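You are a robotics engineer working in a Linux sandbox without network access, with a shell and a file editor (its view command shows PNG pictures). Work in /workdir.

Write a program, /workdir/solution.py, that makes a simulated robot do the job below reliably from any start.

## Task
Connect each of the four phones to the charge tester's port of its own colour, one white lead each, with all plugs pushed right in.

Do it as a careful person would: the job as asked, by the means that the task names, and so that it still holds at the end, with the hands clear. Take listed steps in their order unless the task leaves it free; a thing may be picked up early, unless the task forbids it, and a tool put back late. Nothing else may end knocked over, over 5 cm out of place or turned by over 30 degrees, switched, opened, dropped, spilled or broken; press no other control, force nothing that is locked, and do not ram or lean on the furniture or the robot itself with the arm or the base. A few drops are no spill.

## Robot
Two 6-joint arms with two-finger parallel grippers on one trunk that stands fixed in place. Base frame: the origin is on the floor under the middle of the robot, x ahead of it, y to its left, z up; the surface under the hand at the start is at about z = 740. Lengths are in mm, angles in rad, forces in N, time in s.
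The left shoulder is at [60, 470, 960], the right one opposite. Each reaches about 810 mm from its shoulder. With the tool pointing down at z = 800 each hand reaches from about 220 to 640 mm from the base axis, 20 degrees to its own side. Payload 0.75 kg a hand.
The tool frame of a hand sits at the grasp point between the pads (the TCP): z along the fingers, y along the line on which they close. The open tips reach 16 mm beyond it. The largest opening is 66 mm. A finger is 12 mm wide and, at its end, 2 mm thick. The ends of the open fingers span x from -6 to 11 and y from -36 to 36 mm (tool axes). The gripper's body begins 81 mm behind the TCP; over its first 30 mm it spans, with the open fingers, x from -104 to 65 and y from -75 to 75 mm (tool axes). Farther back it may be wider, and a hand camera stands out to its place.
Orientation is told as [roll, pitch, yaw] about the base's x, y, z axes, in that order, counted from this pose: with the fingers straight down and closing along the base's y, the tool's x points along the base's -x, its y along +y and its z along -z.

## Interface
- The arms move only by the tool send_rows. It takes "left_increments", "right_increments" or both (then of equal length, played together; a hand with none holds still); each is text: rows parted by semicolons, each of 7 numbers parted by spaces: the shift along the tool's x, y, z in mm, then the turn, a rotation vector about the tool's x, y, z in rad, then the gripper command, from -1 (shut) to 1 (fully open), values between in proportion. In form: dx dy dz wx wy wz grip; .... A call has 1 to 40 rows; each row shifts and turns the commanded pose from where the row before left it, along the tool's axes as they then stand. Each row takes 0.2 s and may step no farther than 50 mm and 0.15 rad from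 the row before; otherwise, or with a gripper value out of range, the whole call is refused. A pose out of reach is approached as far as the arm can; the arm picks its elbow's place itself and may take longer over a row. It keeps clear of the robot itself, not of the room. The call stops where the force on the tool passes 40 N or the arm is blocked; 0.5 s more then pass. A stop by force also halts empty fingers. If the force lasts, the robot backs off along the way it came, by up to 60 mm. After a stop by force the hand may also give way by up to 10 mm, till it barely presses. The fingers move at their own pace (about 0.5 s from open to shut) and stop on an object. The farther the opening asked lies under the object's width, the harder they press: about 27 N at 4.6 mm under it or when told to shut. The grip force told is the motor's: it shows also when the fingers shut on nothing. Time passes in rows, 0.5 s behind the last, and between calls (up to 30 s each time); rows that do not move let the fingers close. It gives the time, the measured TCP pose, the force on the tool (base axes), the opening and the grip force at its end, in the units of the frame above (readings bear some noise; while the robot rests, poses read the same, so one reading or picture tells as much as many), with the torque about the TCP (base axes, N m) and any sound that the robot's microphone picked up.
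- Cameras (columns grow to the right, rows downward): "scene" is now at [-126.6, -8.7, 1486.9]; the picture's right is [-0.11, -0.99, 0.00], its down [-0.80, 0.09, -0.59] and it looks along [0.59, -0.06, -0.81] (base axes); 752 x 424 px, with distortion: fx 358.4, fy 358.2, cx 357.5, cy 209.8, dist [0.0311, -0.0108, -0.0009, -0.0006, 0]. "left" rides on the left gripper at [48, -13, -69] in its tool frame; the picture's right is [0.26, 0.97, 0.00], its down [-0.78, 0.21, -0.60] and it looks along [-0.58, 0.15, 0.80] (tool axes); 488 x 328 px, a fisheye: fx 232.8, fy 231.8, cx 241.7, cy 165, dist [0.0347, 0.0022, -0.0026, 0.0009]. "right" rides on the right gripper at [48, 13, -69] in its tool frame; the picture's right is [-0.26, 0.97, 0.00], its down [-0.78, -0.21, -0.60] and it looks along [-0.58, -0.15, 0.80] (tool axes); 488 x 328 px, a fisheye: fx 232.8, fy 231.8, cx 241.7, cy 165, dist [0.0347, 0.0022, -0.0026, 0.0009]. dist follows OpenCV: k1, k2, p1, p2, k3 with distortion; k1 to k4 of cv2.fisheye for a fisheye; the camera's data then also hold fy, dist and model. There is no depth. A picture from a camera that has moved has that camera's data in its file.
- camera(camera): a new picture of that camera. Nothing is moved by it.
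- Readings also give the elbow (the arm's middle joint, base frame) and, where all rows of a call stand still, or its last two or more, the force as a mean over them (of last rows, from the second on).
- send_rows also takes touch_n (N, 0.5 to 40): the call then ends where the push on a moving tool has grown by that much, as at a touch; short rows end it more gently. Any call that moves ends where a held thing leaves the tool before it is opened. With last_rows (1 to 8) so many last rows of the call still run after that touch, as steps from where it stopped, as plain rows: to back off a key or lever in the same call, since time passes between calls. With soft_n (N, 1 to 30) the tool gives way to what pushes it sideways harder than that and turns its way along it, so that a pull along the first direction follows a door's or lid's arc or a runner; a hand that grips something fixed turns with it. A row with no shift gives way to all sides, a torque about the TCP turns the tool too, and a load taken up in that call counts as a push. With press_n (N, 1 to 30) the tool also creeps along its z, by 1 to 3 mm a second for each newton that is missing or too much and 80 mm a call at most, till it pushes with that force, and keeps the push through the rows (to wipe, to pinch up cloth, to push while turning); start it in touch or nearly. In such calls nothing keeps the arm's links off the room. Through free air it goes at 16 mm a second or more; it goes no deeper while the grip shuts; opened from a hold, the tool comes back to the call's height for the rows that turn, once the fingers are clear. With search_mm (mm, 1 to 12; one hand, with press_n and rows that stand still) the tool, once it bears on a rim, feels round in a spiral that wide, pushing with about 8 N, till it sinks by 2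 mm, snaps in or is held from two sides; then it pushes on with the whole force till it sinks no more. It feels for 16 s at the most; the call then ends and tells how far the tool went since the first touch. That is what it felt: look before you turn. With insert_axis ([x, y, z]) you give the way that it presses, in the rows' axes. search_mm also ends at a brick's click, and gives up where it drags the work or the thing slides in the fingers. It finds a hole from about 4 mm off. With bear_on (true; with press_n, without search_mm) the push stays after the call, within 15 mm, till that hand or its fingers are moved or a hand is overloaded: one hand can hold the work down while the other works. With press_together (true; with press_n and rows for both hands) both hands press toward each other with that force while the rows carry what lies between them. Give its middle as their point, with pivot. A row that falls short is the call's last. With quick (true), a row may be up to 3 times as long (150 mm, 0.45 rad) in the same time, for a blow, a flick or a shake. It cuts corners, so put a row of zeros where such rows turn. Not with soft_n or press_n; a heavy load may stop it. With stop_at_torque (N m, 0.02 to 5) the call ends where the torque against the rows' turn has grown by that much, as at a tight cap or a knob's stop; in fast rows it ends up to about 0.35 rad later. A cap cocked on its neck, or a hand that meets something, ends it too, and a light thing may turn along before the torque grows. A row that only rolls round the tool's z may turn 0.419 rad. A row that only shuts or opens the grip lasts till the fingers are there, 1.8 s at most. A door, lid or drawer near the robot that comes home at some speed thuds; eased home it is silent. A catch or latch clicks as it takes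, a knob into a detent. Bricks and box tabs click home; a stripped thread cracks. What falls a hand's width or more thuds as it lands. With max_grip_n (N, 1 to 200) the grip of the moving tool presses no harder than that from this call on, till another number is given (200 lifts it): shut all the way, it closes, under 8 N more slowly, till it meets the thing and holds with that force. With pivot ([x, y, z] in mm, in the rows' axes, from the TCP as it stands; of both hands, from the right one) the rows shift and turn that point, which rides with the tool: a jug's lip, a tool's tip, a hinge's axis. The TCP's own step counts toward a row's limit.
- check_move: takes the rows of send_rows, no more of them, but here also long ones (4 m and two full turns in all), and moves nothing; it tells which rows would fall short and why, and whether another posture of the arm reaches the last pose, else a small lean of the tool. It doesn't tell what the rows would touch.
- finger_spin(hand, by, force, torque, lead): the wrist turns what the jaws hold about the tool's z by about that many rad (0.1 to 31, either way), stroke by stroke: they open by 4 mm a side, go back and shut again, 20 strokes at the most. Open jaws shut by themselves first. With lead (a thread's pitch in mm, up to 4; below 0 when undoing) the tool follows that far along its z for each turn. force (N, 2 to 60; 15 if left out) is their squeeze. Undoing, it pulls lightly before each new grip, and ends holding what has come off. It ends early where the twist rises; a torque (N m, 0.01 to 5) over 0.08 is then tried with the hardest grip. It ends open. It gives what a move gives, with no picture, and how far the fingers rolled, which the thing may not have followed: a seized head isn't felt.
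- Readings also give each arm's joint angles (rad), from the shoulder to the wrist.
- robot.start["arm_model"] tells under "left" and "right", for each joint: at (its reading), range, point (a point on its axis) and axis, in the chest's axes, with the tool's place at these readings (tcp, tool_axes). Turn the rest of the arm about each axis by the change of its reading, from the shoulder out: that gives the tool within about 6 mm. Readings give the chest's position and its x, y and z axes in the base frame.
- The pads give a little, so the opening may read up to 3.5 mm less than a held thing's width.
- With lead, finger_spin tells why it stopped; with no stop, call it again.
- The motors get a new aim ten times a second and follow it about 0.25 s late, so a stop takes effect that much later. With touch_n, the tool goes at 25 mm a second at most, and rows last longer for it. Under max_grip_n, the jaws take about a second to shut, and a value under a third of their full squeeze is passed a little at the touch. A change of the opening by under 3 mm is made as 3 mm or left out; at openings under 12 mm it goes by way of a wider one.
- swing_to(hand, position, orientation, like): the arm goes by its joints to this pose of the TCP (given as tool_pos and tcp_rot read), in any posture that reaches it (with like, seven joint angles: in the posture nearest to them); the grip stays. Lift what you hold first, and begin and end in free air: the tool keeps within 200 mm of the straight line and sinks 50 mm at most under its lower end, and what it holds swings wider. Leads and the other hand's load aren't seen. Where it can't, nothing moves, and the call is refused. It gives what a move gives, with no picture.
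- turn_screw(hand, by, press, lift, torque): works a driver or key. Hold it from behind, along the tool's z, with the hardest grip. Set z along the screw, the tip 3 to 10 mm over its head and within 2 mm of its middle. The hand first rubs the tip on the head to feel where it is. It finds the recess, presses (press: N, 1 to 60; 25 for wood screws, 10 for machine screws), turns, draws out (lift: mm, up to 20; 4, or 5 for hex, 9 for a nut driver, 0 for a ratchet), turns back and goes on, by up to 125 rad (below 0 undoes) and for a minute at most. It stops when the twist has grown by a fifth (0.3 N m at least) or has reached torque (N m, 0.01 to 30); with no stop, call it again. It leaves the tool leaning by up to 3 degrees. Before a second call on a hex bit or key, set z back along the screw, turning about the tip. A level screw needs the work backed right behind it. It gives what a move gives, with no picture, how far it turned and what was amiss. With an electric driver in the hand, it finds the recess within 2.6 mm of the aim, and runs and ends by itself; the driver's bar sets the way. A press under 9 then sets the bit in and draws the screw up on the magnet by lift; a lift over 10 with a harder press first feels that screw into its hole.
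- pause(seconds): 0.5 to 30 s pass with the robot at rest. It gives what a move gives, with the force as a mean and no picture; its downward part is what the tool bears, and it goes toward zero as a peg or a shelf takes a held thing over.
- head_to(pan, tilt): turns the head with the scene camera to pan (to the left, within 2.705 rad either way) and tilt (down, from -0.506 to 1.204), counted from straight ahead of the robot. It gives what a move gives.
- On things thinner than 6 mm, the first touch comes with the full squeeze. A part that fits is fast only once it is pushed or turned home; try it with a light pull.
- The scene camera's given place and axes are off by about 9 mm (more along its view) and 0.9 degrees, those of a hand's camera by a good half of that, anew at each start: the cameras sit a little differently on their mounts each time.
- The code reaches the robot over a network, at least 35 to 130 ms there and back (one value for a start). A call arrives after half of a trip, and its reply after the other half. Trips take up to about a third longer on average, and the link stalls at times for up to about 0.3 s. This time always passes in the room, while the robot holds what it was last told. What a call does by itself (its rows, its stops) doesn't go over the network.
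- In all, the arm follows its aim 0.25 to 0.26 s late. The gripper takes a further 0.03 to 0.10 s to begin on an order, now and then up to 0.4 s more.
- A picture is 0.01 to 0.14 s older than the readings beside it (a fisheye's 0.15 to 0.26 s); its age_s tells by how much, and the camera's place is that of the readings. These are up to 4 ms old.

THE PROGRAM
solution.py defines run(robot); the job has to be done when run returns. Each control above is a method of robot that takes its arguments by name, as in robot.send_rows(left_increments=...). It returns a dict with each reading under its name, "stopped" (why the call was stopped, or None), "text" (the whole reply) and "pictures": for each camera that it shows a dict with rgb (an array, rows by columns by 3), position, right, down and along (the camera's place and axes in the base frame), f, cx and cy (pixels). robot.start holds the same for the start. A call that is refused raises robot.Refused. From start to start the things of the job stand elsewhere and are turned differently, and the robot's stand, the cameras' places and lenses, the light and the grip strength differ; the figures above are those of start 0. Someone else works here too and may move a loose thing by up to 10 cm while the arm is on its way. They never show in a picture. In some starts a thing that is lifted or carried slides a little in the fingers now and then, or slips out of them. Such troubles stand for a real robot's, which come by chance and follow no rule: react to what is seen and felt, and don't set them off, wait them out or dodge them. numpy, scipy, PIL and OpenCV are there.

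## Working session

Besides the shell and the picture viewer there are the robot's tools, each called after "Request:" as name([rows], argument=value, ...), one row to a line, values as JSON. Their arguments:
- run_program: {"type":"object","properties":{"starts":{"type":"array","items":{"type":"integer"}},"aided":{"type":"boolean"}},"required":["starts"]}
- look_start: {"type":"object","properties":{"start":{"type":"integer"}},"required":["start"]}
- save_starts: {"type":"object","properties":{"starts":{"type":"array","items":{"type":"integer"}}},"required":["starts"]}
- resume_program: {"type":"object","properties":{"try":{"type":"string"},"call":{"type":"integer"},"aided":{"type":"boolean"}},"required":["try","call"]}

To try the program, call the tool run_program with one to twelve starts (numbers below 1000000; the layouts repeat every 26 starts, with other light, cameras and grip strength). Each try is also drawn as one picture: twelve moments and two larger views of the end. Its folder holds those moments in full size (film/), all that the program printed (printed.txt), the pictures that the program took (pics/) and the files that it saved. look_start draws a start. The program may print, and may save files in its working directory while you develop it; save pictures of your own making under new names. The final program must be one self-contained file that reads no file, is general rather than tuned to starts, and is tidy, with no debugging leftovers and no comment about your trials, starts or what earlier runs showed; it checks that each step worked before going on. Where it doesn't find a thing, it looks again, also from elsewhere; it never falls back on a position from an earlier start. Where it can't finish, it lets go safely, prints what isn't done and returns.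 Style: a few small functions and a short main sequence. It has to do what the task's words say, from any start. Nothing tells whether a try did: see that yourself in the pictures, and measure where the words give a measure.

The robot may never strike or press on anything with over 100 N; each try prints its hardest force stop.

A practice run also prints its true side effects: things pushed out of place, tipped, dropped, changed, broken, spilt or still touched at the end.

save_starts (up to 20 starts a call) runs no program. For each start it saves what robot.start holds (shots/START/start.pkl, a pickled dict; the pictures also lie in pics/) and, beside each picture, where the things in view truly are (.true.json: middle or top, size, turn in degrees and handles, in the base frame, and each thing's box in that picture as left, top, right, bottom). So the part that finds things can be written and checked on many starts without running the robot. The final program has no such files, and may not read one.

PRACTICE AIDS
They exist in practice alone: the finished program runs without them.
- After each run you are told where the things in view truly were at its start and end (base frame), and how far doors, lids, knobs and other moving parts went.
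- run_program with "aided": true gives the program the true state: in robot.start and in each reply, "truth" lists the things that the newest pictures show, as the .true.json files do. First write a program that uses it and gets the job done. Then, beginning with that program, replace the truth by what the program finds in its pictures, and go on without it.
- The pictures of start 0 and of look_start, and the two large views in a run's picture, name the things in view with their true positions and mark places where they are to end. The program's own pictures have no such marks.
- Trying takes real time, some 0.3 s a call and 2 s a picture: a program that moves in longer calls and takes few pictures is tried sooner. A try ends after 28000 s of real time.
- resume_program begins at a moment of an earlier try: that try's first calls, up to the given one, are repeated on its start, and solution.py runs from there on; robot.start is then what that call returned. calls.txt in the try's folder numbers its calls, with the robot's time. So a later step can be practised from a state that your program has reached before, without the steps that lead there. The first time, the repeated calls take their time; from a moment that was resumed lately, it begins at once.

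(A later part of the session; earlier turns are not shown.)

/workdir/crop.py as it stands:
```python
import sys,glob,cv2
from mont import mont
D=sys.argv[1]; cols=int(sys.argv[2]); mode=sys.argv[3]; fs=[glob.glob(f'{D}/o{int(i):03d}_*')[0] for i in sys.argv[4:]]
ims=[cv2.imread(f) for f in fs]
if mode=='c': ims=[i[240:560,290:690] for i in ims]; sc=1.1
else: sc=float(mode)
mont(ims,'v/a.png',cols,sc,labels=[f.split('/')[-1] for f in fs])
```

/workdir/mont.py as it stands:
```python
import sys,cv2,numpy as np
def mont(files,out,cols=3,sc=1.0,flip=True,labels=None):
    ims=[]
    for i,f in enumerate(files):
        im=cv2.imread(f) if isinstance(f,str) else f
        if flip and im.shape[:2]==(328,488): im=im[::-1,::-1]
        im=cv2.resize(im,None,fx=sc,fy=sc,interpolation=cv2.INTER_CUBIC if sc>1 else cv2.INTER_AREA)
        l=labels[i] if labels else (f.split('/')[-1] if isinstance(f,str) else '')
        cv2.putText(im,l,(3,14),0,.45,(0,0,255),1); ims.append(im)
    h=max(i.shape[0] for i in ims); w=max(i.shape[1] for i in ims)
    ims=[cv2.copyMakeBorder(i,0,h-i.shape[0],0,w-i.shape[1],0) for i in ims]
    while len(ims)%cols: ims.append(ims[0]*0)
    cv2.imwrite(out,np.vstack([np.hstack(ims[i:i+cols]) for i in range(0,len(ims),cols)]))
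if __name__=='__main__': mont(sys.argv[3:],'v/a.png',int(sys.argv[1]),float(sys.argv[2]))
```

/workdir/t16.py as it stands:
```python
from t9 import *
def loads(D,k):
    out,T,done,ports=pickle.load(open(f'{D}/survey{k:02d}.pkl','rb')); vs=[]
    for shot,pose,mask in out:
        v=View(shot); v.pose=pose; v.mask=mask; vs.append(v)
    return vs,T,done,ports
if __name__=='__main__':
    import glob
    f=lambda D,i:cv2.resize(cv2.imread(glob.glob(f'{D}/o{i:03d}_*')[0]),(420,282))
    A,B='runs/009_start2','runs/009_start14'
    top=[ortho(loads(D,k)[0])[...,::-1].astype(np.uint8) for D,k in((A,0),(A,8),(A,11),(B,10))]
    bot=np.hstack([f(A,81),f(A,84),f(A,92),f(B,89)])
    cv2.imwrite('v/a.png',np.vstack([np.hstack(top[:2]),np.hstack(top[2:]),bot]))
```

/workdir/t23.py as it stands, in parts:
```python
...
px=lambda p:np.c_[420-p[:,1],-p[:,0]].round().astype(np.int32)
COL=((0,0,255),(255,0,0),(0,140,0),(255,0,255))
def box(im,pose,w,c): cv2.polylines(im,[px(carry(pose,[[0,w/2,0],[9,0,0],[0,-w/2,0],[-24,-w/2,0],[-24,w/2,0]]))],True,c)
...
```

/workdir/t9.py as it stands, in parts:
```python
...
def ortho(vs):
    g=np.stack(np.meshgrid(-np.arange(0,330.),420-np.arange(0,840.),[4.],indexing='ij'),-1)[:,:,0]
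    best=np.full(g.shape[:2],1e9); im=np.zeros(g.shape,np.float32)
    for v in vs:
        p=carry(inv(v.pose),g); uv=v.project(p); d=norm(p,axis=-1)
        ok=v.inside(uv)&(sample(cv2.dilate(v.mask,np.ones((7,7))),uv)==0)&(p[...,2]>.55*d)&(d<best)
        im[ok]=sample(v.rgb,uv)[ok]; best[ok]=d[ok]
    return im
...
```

Request:
run_program(starts=[3,14,9,11,0,2], aided=true)

```text
start 3: the program ran to its end; ended at 502 s after 449 calls; force stops 0; side effects: none; picture: runs/015_start3/film.png
truly, at the start (base frame, mm): charging lead middle [285.0, 205.0, 742.0]; small plug middle [377.0, 266.0, 744.0], turned -83.0 degrees; large plug middle [390.0, 167.0, 744.0], turned -83.0 degrees; charging lead middle [361.0, -84.0, 742.0]; small plug middle [447.0, -14.0, 744.0], turned -78.0 degrees; large plug middle [469.0, -112.0, 744.0], turned -78.0 degrees; charging lead middle [346.0, 34.0, 743.0]; small plug middle [411.0, -56.0, 745.0], turned -117.0 degrees; large plug middle [458.0, 32.0, 744.0], turned -117.0 degrees; charging lead middle [285.0, -279.0, 742.0]; small plug middle [394.0, -301.0, 744.0], turned -75.0 degrees; large plug middle [369.0, -204.0, 744.0], turned -75.0 degrees; coin motor middle [376.0, -417.0, 753.0], turned -90.0 degrees; yellow phone middle [596.0, -178.0, 769.0], turned -90.0 degrees; green phone middle [596.0, 128.0, 769.0], turned -90.0 degrees; blue phone middle [596.0, -270.0, 769.0], turned -90.0 degrees
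truly, at the end (base frame, mm): charging lead middle [423.0, 133.0, 755.0]; small plug middle [515.0, 220.0, 769.0], turned -90.0 degrees; large plug middle [516.0, 44.0, 772.0], turned -90.0 degrees; charging lead middle [423.0, 38.0, 755.0]; small plug middle [515.0, 128.0, 769.0], turned -90.0 degrees; large plug middle [516.0, -48.0, 772.0], turned -90.0 degrees; charging lead middle [423.0, -89.0, 756.0]; small plug middle [515.0, -179.0, 769.0], turned -90.0 degrees; large plug middle [516.0, -2.0, 772.0], turned -90.0 degrees; charging lead middle [423.0, -183.0, 754.0]; small plug middle [515.0, -271.0, 768.0], turned -90.0 degrees; large plug middle [516.0, -94.0, 772.0], turned -90.0 degrees; coin motor middle [376.0, -417.0, 753.0], turned -90.0 degrees; grilled earpiece middle [376.0, -459.0, 753.0], turned -90.0 degrees; phone main board middle [458.0, -435.0, 753.0], turned -90.0 degrees; headphone module middle [376.0, -501.0, 753.0], turned -90.0 degrees
All four phones are connected.

start 14: the program ran to its end; ended at 511 s after 435 calls; force stops 0; side effects: none; picture: runs/015_start14/film.png
truly, at the start (base frame, mm): charging lead middle [357.0, 117.0, 742.0]; small plug middle [461.0, 156.0, 744.0], turned -96.0 degrees; large plug middle [452.0, 56.0, 744.0], turned -96.0 degrees; charging lead middle [369.0, -90.0, 743.0]; small plug middle [449.0, -13.0, 744.0], turned -75.0 degrees; large plug middle [479.0, -108.0, 744.0], turned -72.0 degrees; charging lead middle [366.0, -84.0, 744.0]; small plug middle [450.0, -154.0, 744.0], turned -101.0 degrees; large plug middle [475.0, -56.0, 744.0], turned -102.0 degrees; charging lead middle [341.0, -254.0, 742.0]; small plug middle [415.0, -336.0, 744.0], turned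 -112.0 degrees; large plug middle [453.0, -244.0, 744.0], turned -112.0 degrees; green phone middle [596.0, 128.0, 769.0], turned -90.0 degrees; red phone middle [596.0, 220.0, 769.0], turned -90.0 degrees; coin motor middle [376.0, -417.0, 753.0], turned -90.0 degrees; yellow phone middle [596.0, -178.0, 769.0], turned -90.0 degrees
truly, at the end (base frame, mm): charging lead middle [423.0, 130.0, 755.0]; small plug middle [515.0, 220.0, 769.0], turned -90.0 degrees; large plug middle [516.0, 44.0, 772.0], turned -90.0 degrees; charging lead middle [423.0, 40.0, 755.0]; small plug middle [515.0, 128.0, 769.0], turned -90.0 degrees; large plug middle [516.0, -48.0, 772.0], turned -90.0 degrees; charging lead middle [423.0, -92.0, 755.0]; small plug middle [515.0, -179.0, 769.0], turned -90.0 degrees; large plug middle [516.0, -2.0, 772.0], turned -90.0 degrees; charging lead middle [423.0, -182.0, 755.0]; small plug middle [515.0, -271.0, 769.0], turned -90.0 degrees; large plug middle [516.0, -94.0, 772.0], turned -90.0 degrees; coin motor middle [376.0, -417.0, 753.0], turned -90.0 degrees; grilled earpiece middle [376.0, -459.0, 753.0], turned -90.0 degrees; phone main board middle [458.0, -435.0, 753.0], turned -90.0 degrees; headphone module middle [376.0, -501.0, 753.0], turned -90.0 degrees
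All four phones are connected.

start 9: the program ran to its end; ended at 517 s after 435 calls; force stops 0; side effects: none; picture: runs/015_start9/film.png
truly, at the start (base frame, mm): charging lead middle [323.0, 341.0, 742.0]; small plug middle [432.0, 362.0, 744.0], turned -106.0 degrees; large plug middle [406.0, 266.0, 744.0], turned -106.0 degrees; charging lead middle [368.0, 204.0, 742.0]; small plug middle [479.0, 205.0, 744.0], turned -116.0 degrees; large plug middle [436.0, 115.0, 744.0], turned -116.0 degrees; charging lead middle [354.0, 18.0, 743.0]; small plug middle [454.0, -29.0, 744.0], turned -88.0 degrees; large plug middle [452.0, 71.0, 744.0], turned -88.0 degrees; charging lead middle [315.0, -10.0, 742.0]; small plug middle [394.0, -88.0, 744.0], turned -108.0 degrees; large plug middle [426.0, 7.0, 744.0], turned -108.0 degrees; red phone middle [596.0, 320.0, 769.0], turned -90.0 degrees; yellow phone middle [596.0, -78.0, 769.0], turned -90.0 degrees; green phone middle [596.0, 228.0, 769.0], turned -90.0 degrees; blue phone middle [596.0, -170.0, 769.0], turned -90.0 degrees
truly, at the end (base frame, mm): charging lead middle [423.0, 232.0, 755.0]; small plug middle [515.0, 320.0, 769.0], turned -90.0 degrees; large plug middle [516.0, 144.0, 772.0], turned -90.0 degrees; charging lead middle [423.0, 141.0, 755.0]; small plug middle [515.0, 229.0, 769.0], turned -90.0 degrees; large plug middle [516.0, 52.0, 772.0], turned -90.0 degrees; charging lead middle [422.0, 8.0, 757.0]; small plug middle [515.0, -79.0, 769.0], turned -90.0 degrees; large plug middle [516.0, 98.0, 772.0], turned -89.0 degrees; charging lead middle [423.0, -78.0, 755.0]; small plug middle [515.0, -171.0, 769.0], turned -90.0 degrees; large plug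 middle [515.0, 7.0, 773.0], turned -93.0 degrees; coin motor middle [376.0, -317.0, 753.0], turned -90.0 degrees; grilled earpiece middle [376.0, -359.0, 753.0], turned -90.0 degrees; headphone module middle [376.0, -401.0, 753.0], turned -90.0 degrees; phone main board middle [458.0, -335.0, 753.0], turned -90.0 degrees
All four phones are connected.

start 11: the program ran to its end; ended at 486 s after 435 calls; force stops 0; side effects: none; picture: runs/015_start11/film.png
truly, at the start (base frame, mm): charging lead middle [286.0, 101.0, 742.0]; small plug middle [390.0, 138.0, 744.0], turned -97.0 degrees; large plug middle [379.0, 38.0, 744.0], turned -97.0 degrees; charging lead middle [379.0, 75.0, 743.0]; small plug middle [474.0, 139.0, 744.0], turned -87.0 degrees; large plug middle [481.0, 39.0, 744.0], turned -87.0 degrees; charging lead middle [300.0, -103.0, 742.0]; small plug middle [408.0, -128.0, 744.0], turned -76.0 degrees; large plug middle [385.0, -31.0, 744.0], turned -76.0 degrees; charging lead middle [318.0, -302.0, 742.0]; small plug middle [425.0, -331.0, 744.0], turned -79.0 degrees; large plug middle [407.0, -233.0, 744.0], turned -79.0 degrees; green phone middle [596.0, 128.0, 769.0], turned -90.0 degrees; red phone middle [596.0, 220.0, 769.0], turned -90.0 degrees; yellow phone middle [596.0, -178.0, 769.0], turned -90.0 degrees; coin motor middle [376.0, -417.0, 753.0], turned -90.0 degrees
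truly, at the end (base frame, mm): charging lead middle [423.0, 40.0, 758.0]; small plug middle [515.0, 128.0, 769.0], turned -90.0 degrees; large plug middle [516.0, -48.0, 773.0], turned -90.0 degrees; charging lead middle [424.0, 127.0, 754.0]; small plug middle [515.0, 221.0, 769.0], turned -90.0 degrees; large plug middle [516.0, 44.0, 772.0], turned -90.0 degrees; charging lead middle [423.0, -90.0, 755.0]; small plug middle [515.0, -179.0, 769.0], turned -90.0 degrees; large plug middle [516.0, -2.0, 772.0], turned -90.0 degrees; charging lead middle [423.0, -183.0, 755.0]; small plug middle [515.0, -271.0, 769.0], turned -90.0 degrees; large plug middle [516.0, -94.0, 772.0], turned -90.0 degrees; coin motor middle [376.0, -417.0, 753.0], turned -90.0 degrees; grilled earpiece middle [376.0, -459.0, 753.0], turned -90.0 degrees; phone main board middle [458.0, -435.0, 753.0], turned -90.0 degrees; headphone module middle [376.0, -501.0, 753.0], turned -90.0 degrees
All four phones are connected.

start 0: the program ran to its end; ended at 485 s after 429 calls; force stops 0; side effects: none; picture: runs/015_start0/film.png
truly, at the start (base frame, mm): charging lead middle [255.0, 112.0, 742.0]; small plug middle [352.0, 166.0, 744.0], turned -88.0 degrees; large plug middle [357.0, 66.0, 744.0], turned -88.0 degrees; charging lead middle [312.0, -8.0, 743.0]; small plug middle [423.0, -2.0, 744.0], turned -114.0 degrees; large plug middle [384.0, -94.0, 744.0], turned -113.0 degrees; charging lead middle [284.0, -80.0, 742.0]; small plug middle [377.0, -140.0, 744.0], turned -96.0 degrees; large plug middle [389.0, -41.0, 744.0], turned -96.0 degrees; charging lead middle [303.0, -331.0, 742.0]; small plug middle [413.0, -343.0, 744.0], turned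 -69.0 degrees; large plug middle [379.0, -249.0, 744.0], turned -69.0 degrees; yellow phone middle [546.0, -178.0, 769.0], turned -90.0 degrees; blue phone middle [546.0, -270.0, 769.0], turned -90.0 degrees; coin motor middle [326.0, -417.0, 753.0], turned -90.0 degrees; phone main board middle [408.0, -435.0, 753.0], turned -90.0 degrees
truly, at the end (base frame, mm): charging lead middle [373.0, 132.0, 755.0]; small plug middle [465.0, 221.0, 769.0], turned -90.0 degrees; large plug middle [466.0, 44.0, 772.0], turned -90.0 degrees; charging lead middle [373.0, 39.0, 757.0]; small plug middle [465.0, 128.0, 769.0], turned -90.0 degrees; large plug middle [466.0, -48.0, 772.0], turned -90.0 degrees; charging lead middle [373.0, -92.0, 755.0]; small plug middle [465.0, -179.0, 769.0], turned -90.0 degrees; large plug middle [466.0, -3.0, 772.0], turned -89.0 degrees; charging lead middle [373.0, -183.0, 755.0]; small plug middle [465.0, -270.0, 769.0], turned -90.0 degrees; large plug middle [466.0, -94.0, 772.0], turned -90.0 degrees; coin motor middle [326.0, -417.0, 753.0], turned -90.0 degrees; phone main board middle [408.0, -435.0, 753.0], turned -90.0 degrees; grilled earpiece middle [326.0, -459.0, 753.0], turned -90.0 degrees; headphone module middle [326.0, -501.0, 753.0], turned -90.0 degrees
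All four phones are connected.

start 2: the program ran to its end; ended at 1269 s after 979 calls; force stops 0; side effects: none; picture: runs/015_start2/film.png
truly, at the start (base frame, mm): charging lead middle [259.0, 77.0, 741.0]; small plug middle [347.0, 144.0, 744.0], turned -79.0 degrees; large plug middle [366.0, 46.0, 745.0], turned -80.0 degrees; charging lead middle [361.0, 27.0, 742.0]; small plug middle [472.0, 40.0, 744.0], turned -110.0 degrees; large plug middle [439.0, -54.0, 744.0], turned -110.0 degrees; charging lead middle [341.0, -175.0, 742.0]; small plug middle [394.0, -272.0, 744.0], turned -125.0 degrees; large plug middle [452.0, -190.0, 744.0], turned -125.0 degrees; charging lead middle [335.0, -353.0, 742.0]; small plug middle [417.0, -428.0, 744.0], turned -106.0 degrees; large plug middle [445.0, -332.0, 744.0], turned -106.0 degrees; green phone middle [596.0, 28.0, 769.0], turned -90.0 degrees; red phone middle [596.0, 120.0, 769.0], turned -90.0 degrees; yellow phone middle [596.0, -278.0, 769.0], turned -90.0 degrees; blue phone middle [596.0, -370.0, 769.0], turned -90.0 degrees
truly, at the end (base frame, mm): charging lead middle [356.0, 9.0, 745.0]; small plug middle [450.0, 112.0, 745.0], turned 136.0 degrees; large plug middle [342.0, 72.0, 749.0], turned 165.0 degrees; charging lead middle [422.0, -56.0, 755.0]; small plug middle [515.0, 28.0, 769.0], turned -90.0 degrees; large plug middle [515.0, -147.0, 772.0], turned -93.0 degrees; charging lead middle [423.0, -191.0, 755.0]; small plug middle [515.0, -278.0, 769.0], turned -90.0 degrees; large plug middle [516.0, -102.0, 772.0], turned -90.0 degrees; charging lead middle [423.0, -283.0, 755.0]; small plug middle [515.0, -370.0, 769.0], turned -90.0 degrees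; large plug middle [516.0, -194.0, 772.0], turned -90.0 degrees; coin motor middle [376.0, -517.0, 753.0], turned -90.0 degrees; clamp knob middle [568.0, 420.0, 750.0], turned -90.0 degrees; grilled earpiece middle [376.0, -559.0, 753.0], turned -90.0 degrees; phone main board middle [458.0, -535.0, 753.0], turned -90.0 degrees
Not connected: red
```

```bash
cd /workdir; cat > sv.py <<'E'
from t23 import *
ims=[];lab=[]; cols=int(sys.argv[1]); y0,y1=map(int,sys.argv[2].split(','))
for a in sys.argv[3:]:
    D,ks=a.split(':')
    for k in ks.split(','):
        vs,T,L,ports=loads('runs/'+D,int(k)); im=np.ascontiguousarray(ortho(vs)[...,::-1].astype(np.uint8))
        for l,c in zip(L,COL):
            cv2.polylines(im,[px(l[1])],False,c)
            for kind,pose,*_ in l[3]: box(im,pose,16 if kind=='large' else 12,c)
        ims.append(im[:,420-y0:420-y1]); lab.append(D[4:]+' '+k)
mont(ims,'v/a.png',cols,min(1.0,1680/cols/(y0-y1)),labels=lab)
E
grep -E "SURVEY|===|clear_place|cable width|DONE|FAILED|closed|^grip" runs/015_start2/dbg.txt | cut -c1-190 | head -64; python sv.py 4 400,-60 015_start2:0,1,2,3,4,5,6,7,8,9,10,11,12,13,14,15
```

```text
SURVEY 0 0 [(None, 2, 0, [[-82, -207], [-110, -303]]), (None, 2, 1, [[-75, -65], [-132, -148]]), (None, 2, 1, [[-88, 71], [-54, 164]]), (None, 2, 5, [[-161, 170], [-177, 269]])]
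=== order ['green', 'red', 'yellow', 'blue'] blocking [] next green small pic 1
grip left 0.53 0.21
closed 10.6 12
DONE
SURVEY 1 1 [(None, 2, 1, [[-83, -207], [-110, -303]]), (None, 2, 1, [[-75, -65], [-132, -147]]), ('green', 2, 2, [[-88, 70]]), (None, 2, 11, [[-155, 173], [-179, 269]])]
=== order ['green', 'yellow', 'blue', 'red'] blocking [] next green large pic 6
grip right 0.29 0.25
closed 14.8 16
DONE
SURVEY 2 2 [('green', 1, 1, []), (None, 2, 1, [[-75, -65], [-132, -147]]), (None, 2, 1, [[-83, -207], [-109, -303]]), (None, 1, 4, [[-141, 92], [-179, 270]])]
=== order ['yellow', 'blue', 'red'] blocking [] next yellow small pic 11
grip right 0.29 0.25
closed 10.8 12
DONE
SURVEY 3 3 [('green', 1, 1, []), ('yellow', 2, 1, [[-75, -65]]), (None, 2, 1, [[-83, -207], [-109, -303]]), (None, 1, 4, [[-141, 92], [-179, 269]])]
=== order ['yellow', 'blue', 'red'] blocking [] next yellow large pic 16
grip right 0.29 0.25
closed 14.8 16
DONE
SURVEY 4 4 [('yellow', 1, 1, []), ('green', 2, 2, []), (None, 2, 0, [[-82, -207], [-110, -303]]), (None, 1, 3, [[-141, 92], [-179, 270]])]
=== order ['blue', 'red'] blocking [] next blue small pic 21
grip right 0.17 0.21
closed 10.8 12
DONE
SURVEY 5 5 [('yellow', 1, 1, []), ('green', 1, 1, []), ('blue', 3, 3, [[-81, -206]]), (None, 1, 3, [[-141, 92], [-179, 270]])]
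=== order ['blue', 'red'] blocking [] next blue large pic 26
grip right 0.21 0.25
closed 14.8 16
DONE
SURVEY 6 6 [('yellow', 1, 1, []), ('green', 1, 1, []), ('blue', 1, 1, []), (None, 1, 4, [[-141, 92], [-179, 270]])]
=== order ['red'] blocking [(0, 'large')] next red small pic 31
clear_place [-141.64   92.6 ] -> [-189.2   148.96] slack 0 [0. 0. 0. 0. 0. 0. 0. 0. 0. 0. 0.]
grip left 0.3 0.25
cable width 1.3 [-3.8  7.9  3.7]
SURVEY 7 6 [('yellow', 1, 1, []), ('green', 1, 1, []), ('blue', 1, 1, []), (None, 7, 10, [[-183, 149], [-177, 269]])]
=== order ['red'] blocking [] next red small pic 33
grip left 0.29 0.25
closed 10.8 12
FAILED
SURVEY 8 6 [('yellow', 1, 1, []), ('green', 1, 1, []), ('blue', 1, 1, []), (None, 2, 3, [[-173, 133], [-63, 247]])]
=== order ['red'] blocking [] next red large pic 38
grip right 0.17 0.09
closed 14.8 16
FAILED
SURVEY 9 6 [('yellow', 1, 1, []), ('green', 1, 1, []), ('blue', 1, 1, []), (None, 4, 6, [[-183, 242], [-76, 238]])]
=== order ['red'] blocking [(0, 'large')] next red small pic 47
clear_place [-183.75  242.68] -> [-179.32  187.24] slack 0 [0. 0. 0. 0. 0. 0. 0. 0. 0. 0. 0.]
grip left 0.3 0.25
cable width 1.5 [-5.4  9.6 11.4]
SURVEY 10 6 [('yellow', 1, 1, []), ('green', 1, 1, []), ('blue', 1, 1, []), (None, 3, 6, [[-188, 194], [-77, 238]])]
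=== order ['red'] blocking [] next red large pic 49
grip right 0.41 0.24
FAILED
SURVEY 11 6 [('yellow', 1, 1, []), ('green', 1, 1, []), ('blue', 1, 1, []), (None, 3, 4, [[-187, 194], [-77, 238]])]
=== order ['red'] blocking [] next red large pic 51
grip right 0.41 0.24
FAILED
SURVEY 12 6 [('yellow', 1, 1, []), ('green', 1, 1, []), ('blue', 1, 1, []), (None, 3, 5, [[-188, 194], [-76, 238]])]
=== order ['red'] blocking [] next red large pic 52
grip right 0.41 0.24
FAILED
SURVEY 13 6 [('yellow', 1, 1, []), ('green', 1, 1, []), ('blue', 1, 1, []), (None, 3, 4, [[-187, 194], [-77, 238]])]
=== order ['red'] blocking [] next red large pic 53
```

View /workdir/v/a.png

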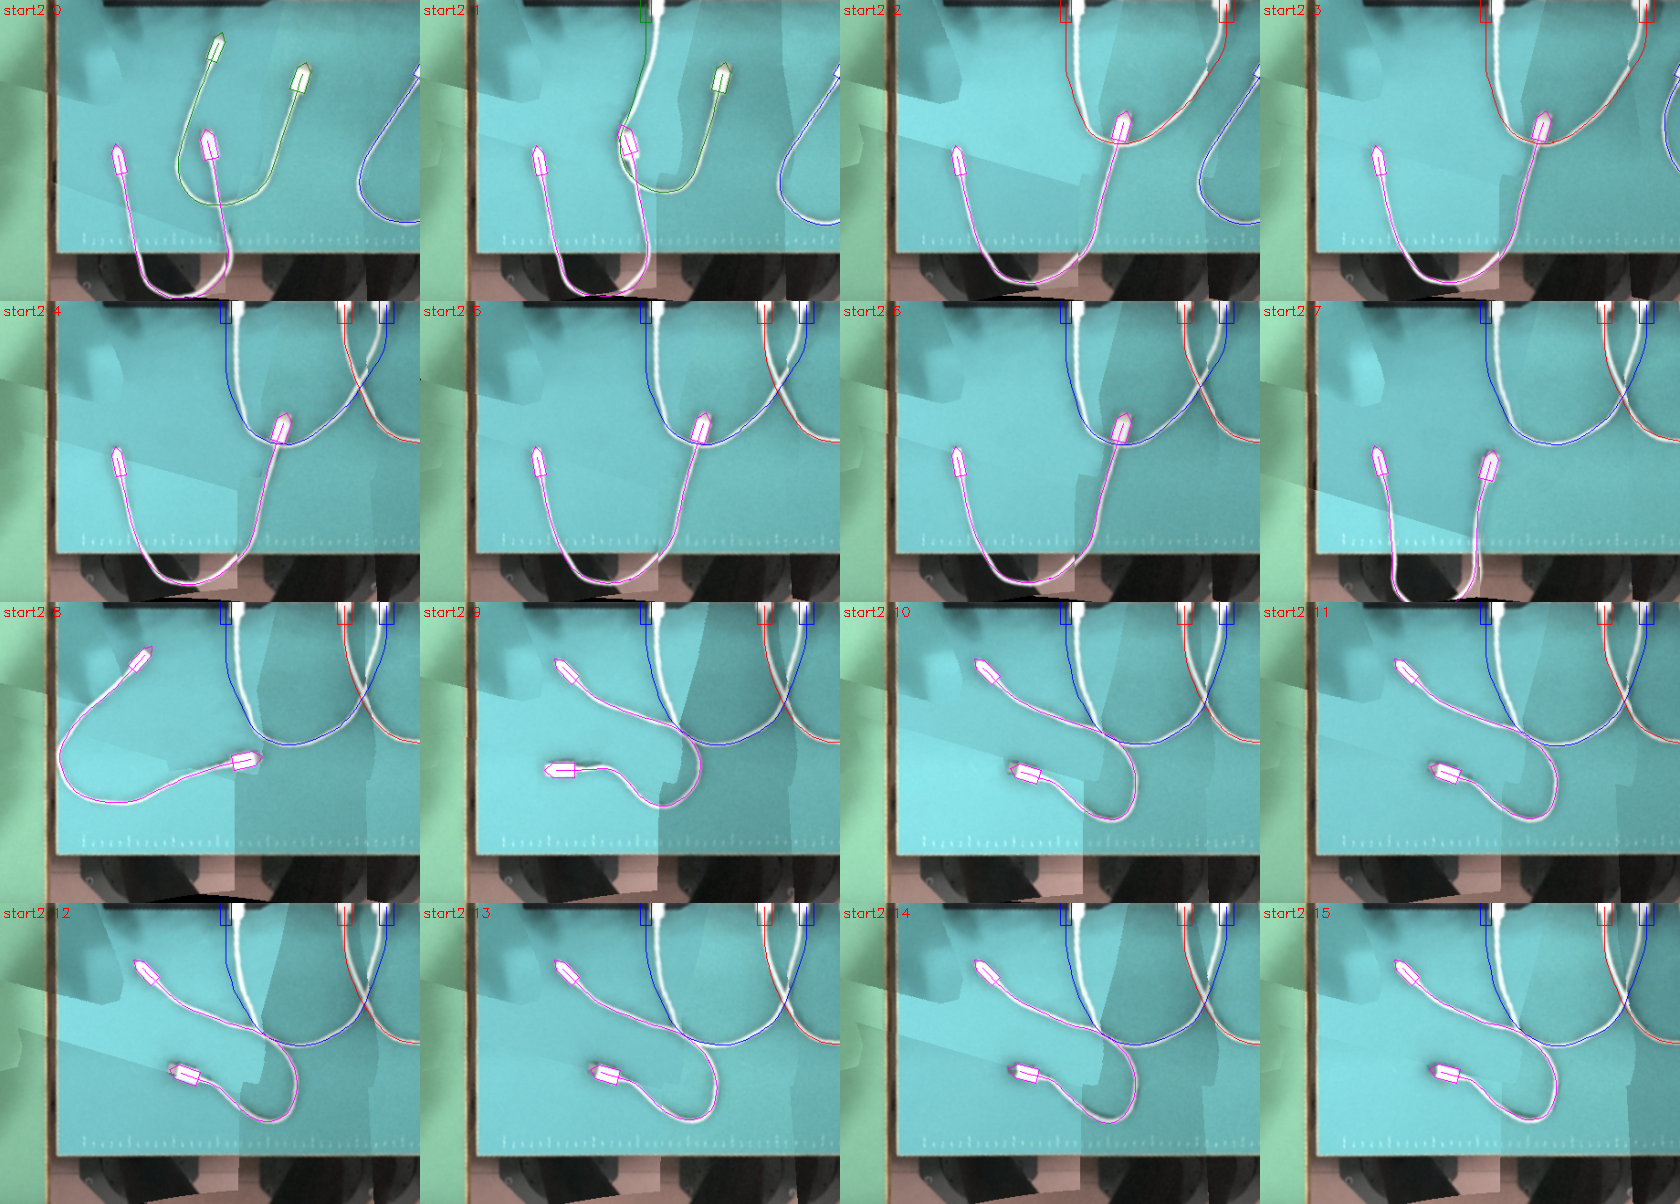

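```bash
cd /workdir && awk '/SURVEY 7 /,/SURVEY 11 /' runs/015_start2/dbg.txt | grep -v -E "look|SURVEY" | cut -c1-150 | head -70; python crop.py runs/015_start2 4 0.43 35 36 37 39 40 41 42 44 46 48 49 50
```

```text
=== order ['red'] blocking [] next red small pic 33
grip left 0.29 0.25
refit small 0.64 [ 1.06  0.08  0.6   1.   -0.56  0.85] [-165.32  272.65    4.62    0.87    0.47   15.88]
steer [ 0.22  1.32 -0.82] [ 0.39 -0.21  0.62] [  3.  20.   8. -15.   1.  19.] [ -0.  55.   6. -22. -34.  35.] [ 1.3 -1.3  2. ]
refit small 0.64 [-0.36 -0.36 -0.72  0.59 -0.09 -0.45] [-165.57  272.21    3.9     1.47    0.46   15.42]
steer [-0.94 -2.45  0.3 ] [-0.38  0.18 -0.34] [ 5. 20.  6. -7. -3.  9.] [  2.  28.  -0. -23. -19.  28.] [-0.5  0.4  2. ]
steer [ 1.44 -1.69  1.84] [-0.42 -0.31  0.01] [ 5. 17.  4. -9. -5. 12.] [  2.   0.  -3.   9.  -2. -10.] [-2.7  3.9  2. ]
steer [ 0.87 -0.44  1.13] [-0.3  -0.1  -0.12] [ 4. 17. -1. -7.  2.  8.] [ 1.  0. -8. -1.  8.  2.] [-3.1  3.8  0.8]
closed 10.8 12
refit small 0.45 [-0.03 -0.14 -0.51 -0.23 -1.19 -0.27] [-165.44  271.62    3.38    1.39   -0.76   15.14]
refit small 0.49 [ 0.73 -0.02 -0.46 -0.14 -1.78  0.06] [-30.54 242.67  35.96  -0.48  -1.39   0.19]
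steer [-1.98  1.52 -1.34] [0.57 0.56 0.14] [ -2.  13.   0. -10.   0.   3.] [-22.  44. -67.  27.  40. -47.] [-6.3  4.8  1.6]
steer [0.03 0.47 0.79] [ 0.   -0.14  0.14] [ -1.  10.   4. -13.  -1.   7.] [ -6.  16. -30.   4.  26. -10.] [-6.6  5.5  1.1]
refit small 0.55 [ 0.2   0.02 -0.28 -0.15 -0.67 -0.01] [-13.87 244.61  28.2   -0.13  -0.52  -0.16]
TRUE left small [ 4.13 -0.35 -0.92] -0.2 pitch -0.5 87 [764.0, 774.0]
steer [ 0.41 -0.29 -0.82] [0.12 0.12 0.08] [ -1.  15.  -4. -13.   4.   8.] [ -5.  11. -26.   9.  22. -11.] [-6.   4.8  0.6]
steer [ 0.29  0.31 -0.04] [-0.1  -0.15 -0.34] [ -2.  13.   2. -13.  -3.   2.] [ -3.  11. -20.   2.  12.  -5.] [-5.8  4.5  1.3]
steer [ 0.44 -1.68  0.7 ] [-0.28 -0.29  0.19] [ -0.  12.   2. -14.  -8.   9.] [ -4.   4.  -7.   2.  -2. -11.] [-5.4  4.3  1.7]
PUSH 5 [3.74 2.23 0.19] [-5.8  2.9  1. ] False None
PUSH 10 [ 4.38  1.47 -0.2 ] [-21.2   8.6   4.7] False None
PUSH 15 [ 4.55  1.25 -0.39] [-26.3  10.2   5.9] False None
PUSH 19 [ 4.69  1.17 -0.49] [-25.1   4.5   6.2] False None
PUSH 23 [ 5.11  0.85 -0.59] [-25.5   3.8   6.6] False None
PUSH 26 [ 5.39  1.03 -0.7 ] [-31.4   6.1   5.2] False None
PUSH 29 [ 6.21  1.11 -0.41] [-31.2   4.4   4.6] False None
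PUSH 31 [10.92  1.24  1.97] [-28.7   3.7   6.1] False None
PUSH 31 [27.47  6.02  8.39] [-20.9   2.9   2.8] False None
ENTER small [-1.79 -0.26  0.22] [ 0.56  1.6  -0.64] [18.56 -0.66  4.48] 0 [ 1.4 -0.8  2.5] False
FAILED
=== order ['red'] blocking [] next red large pic 38
grip right 0.17 0.09
refit large 0.66 [-0.89  1.65  0.11 -0.23 -1.17  1.76] [-169.6   123.5     3.99   -0.83   -0.62  -75.14]
steer [0.44 2.34 2.16] [ 0.72 -0.26  0.41] [ -0. -10.  24.  13. -16.  -5.] [ -0.  26.  11.   8. -29. -27.] [-1.9 -5.   1. ]
steer [0.41 1.04 3.34] [ 0.36 -0.27  0.07] [  0. -11.  14.  12.  -7.  -6.] [ 1.  0. -8.  1.  0. -6.] [-1.1 -1.4  0.7]
steer [0.32 0.05 0.54] [ 0.36 -0.28  0.04] [  1. -13.  16.  11.  -8.  -6.] [  1.   0. -11.  -1.  10.  -1.] [ -5.5 -10.5   1.6]
refit large 0.68 [-0.52  0.16  0.62  0.13 -0.83  0.63] [-169.57  124.06    4.6    -1.27   -1.4   -74.5 ]
steer [-0.94 -1.95 -3.63] [-0.54  0.29  0.17] [ 1. -6. 15. 10. -4. -9.] [  1.   6.  21.  -3. -36.  -6.] [1.  2.7 2.2]
steer [ 0.54  0.47 -0.45] [ 0.09 -0.19 -0.13] [ 1. -5. 14.  9. -7. -6.] [-0.  7. -0. -0.  4. -3.] [-1.9 -1.9  1.9]
closed 14.8 16
refit large 0.49 [ 0.62  0.06 -0.32  0.06 -0.05  0.19] [-169.92  123.31    4.3    -1.25   -1.49  -74.31]
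refit large 0.57 [-0.13 -0.05  0.32 -0.33 -2.33 -0.13] [-32.86  67.25  33.35  -1.02  -2.54  -0.14]
steer [-0.69 -0.84 -0.43] [-0.42  0.23  0.  ] [ -4.   9. -16.  12.   8. -10.] [ -28.   71. -143.   53.   85.  -52.] [-8.7 -8.9  0.8]
steer [ 0.43 -0.93  0.92] [-0.17 -0.06 -0.04] [ -4.   8. -16.   9.  11.  -9.] [ -6.  31. -60.  -1.  37.  -9.] [-10.3  -8.6   0.6]
refit large 0.6 [ 0.17 -0.06 -0.26 -0.16 -0.75  0.06] [-16.63  70.19  30.64   0.01  -0.7    0.07]
TRUE right large [0.37 0.17 0.49] 0.1 pitch -0.7 90 [766.0, 775.0]
steer [-0.68  0.31 -0.53] [ 0.23  0.24 -0.26] [ -5.   7. -14.  15.   9.  -6.] [ -8.  28. -61.  10.  41. -12.] [-8.8 -9.4 -0.8]
steer [ 0.55 -0.84 -0.34] [ 0.1  -0.17  0.01] [-6. -0.  3. 14. -3. -7.] [ -4.  12. -24.   6.  13.  -1.] [-9.9 -9.8  0. ]
steer [ 0.73 -0.82 -0.54] [ 0.09 -0.4   0.05] [ -7. -13.  31.  10. -24.  -7.] [ -4.  10. -19.  -0.   5.  -4.] [-10.3  -9.3   0.5]
PUSH 5 [ 0.57 -0.13 -7.28] [1.2 6.2 3.6] False None
PUSH 10 [ 1.73 -1.53 -6.76] [-16.7  -6.7  -3.9] False None
PUSH 15 [ 2.51 -1.22 -6.64] [-8.3  7.4  2.2] False None
PUSH 19 [ 2.43 -1.24 -6.52] [-25.5  -5.1  -3.3] False None
PUSH 23 [  3.95  -1.17 -11.03] [-10.7  12.   -0.2] False None
PUSH 26 [  3.82  -1.23 -10.79] [-17.9   6.   -3.9] False None
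PUSH 29 [  4.74  -1.14 -12.14] [-10.   15.    1.8] False None
PUSH 31 [  4.93  -1.16 -11.75] [-30.6  -4.1  -8.3] False None
PUSH 31 [  5.13  -1.16 -11.85] [-16.1   8.5  -2.4] False None
ENTER large [-2.05  0.85  0.39] [0.27 1.07 0.65] [  2.99  -0.63 -10.17] 0 [-9.9 -8.5 -2.8] False
refit large 0.53 [ 1.15 -0.02  0.97 -0.18 -1.03 -0.18] [-30.86  68.33  33.85  -0.72  -1.23  -0.38]
steer [-1.27  0.58 -0.32] [0.12 0.23 0.01] [ -4.   1.   2.  15.  -6. -11.] [-19.  51. -98.  28.  51. -35.] [-8.5 -9.1  0.8]
steer [-0.33 -0.63 -0.05] [-0.1  -0.28 -0.23] [ -2.  -8.  19.  10. -17.  -4.] [ -6.  27. -54.   5.  28.  -8.] [-6.9 -5.9  1.3]
refit large 0.53 [-0.1  -0.03  0.13 -0.11 -0.07 -0.12] [-16.49  69.48  32.08  -0.05   0.21   0.08]
TRUE right large [ 1.51  0.46 -0.88] 0.1 pitch 0.2 115 [760.0, 786.0]
steer [ 0.95 -0.68 -0.18] [-0.08 -0.09 -0.11] [ -4.  -6.  16.   8. -16.  -3.] [ -4.  14. -27.  -2.  10.  -3.] [-9.1 -9.6  0.4]
steer [-0.44 -0.68  0.45] [ 0.02 -0.09 -0.17] [ -3. -16.  35.   6. -26.   1.] [ -4.  19. -37.  -2.  18.  -2.] [-10.4  -9.1   0.7]
steer [ 0.64 -0.04 -0.02] [-0.07  0.31  0.14] [-5. -2.  7. 10. -7. -5.] [ -3.   8. -16.  -1.   7.  -0.] [2.9 3.1 1.6]
PUSH 5 [ 3.33 -3.45  0.2 ] [-13.6 -10.7   0.3] False None
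PUSH 10 [ 3.31 -3.24 -2.82] [-21.5 -10.6   0.9] False None
PUSH 15 [ 3.97 -2.7  -4.73] [-23.4  -6.9   0.1] False None
PUSH 19 [ 4.27 -2.56 -6.1 ] [-25.6  -5.9  -0.8] False None
```

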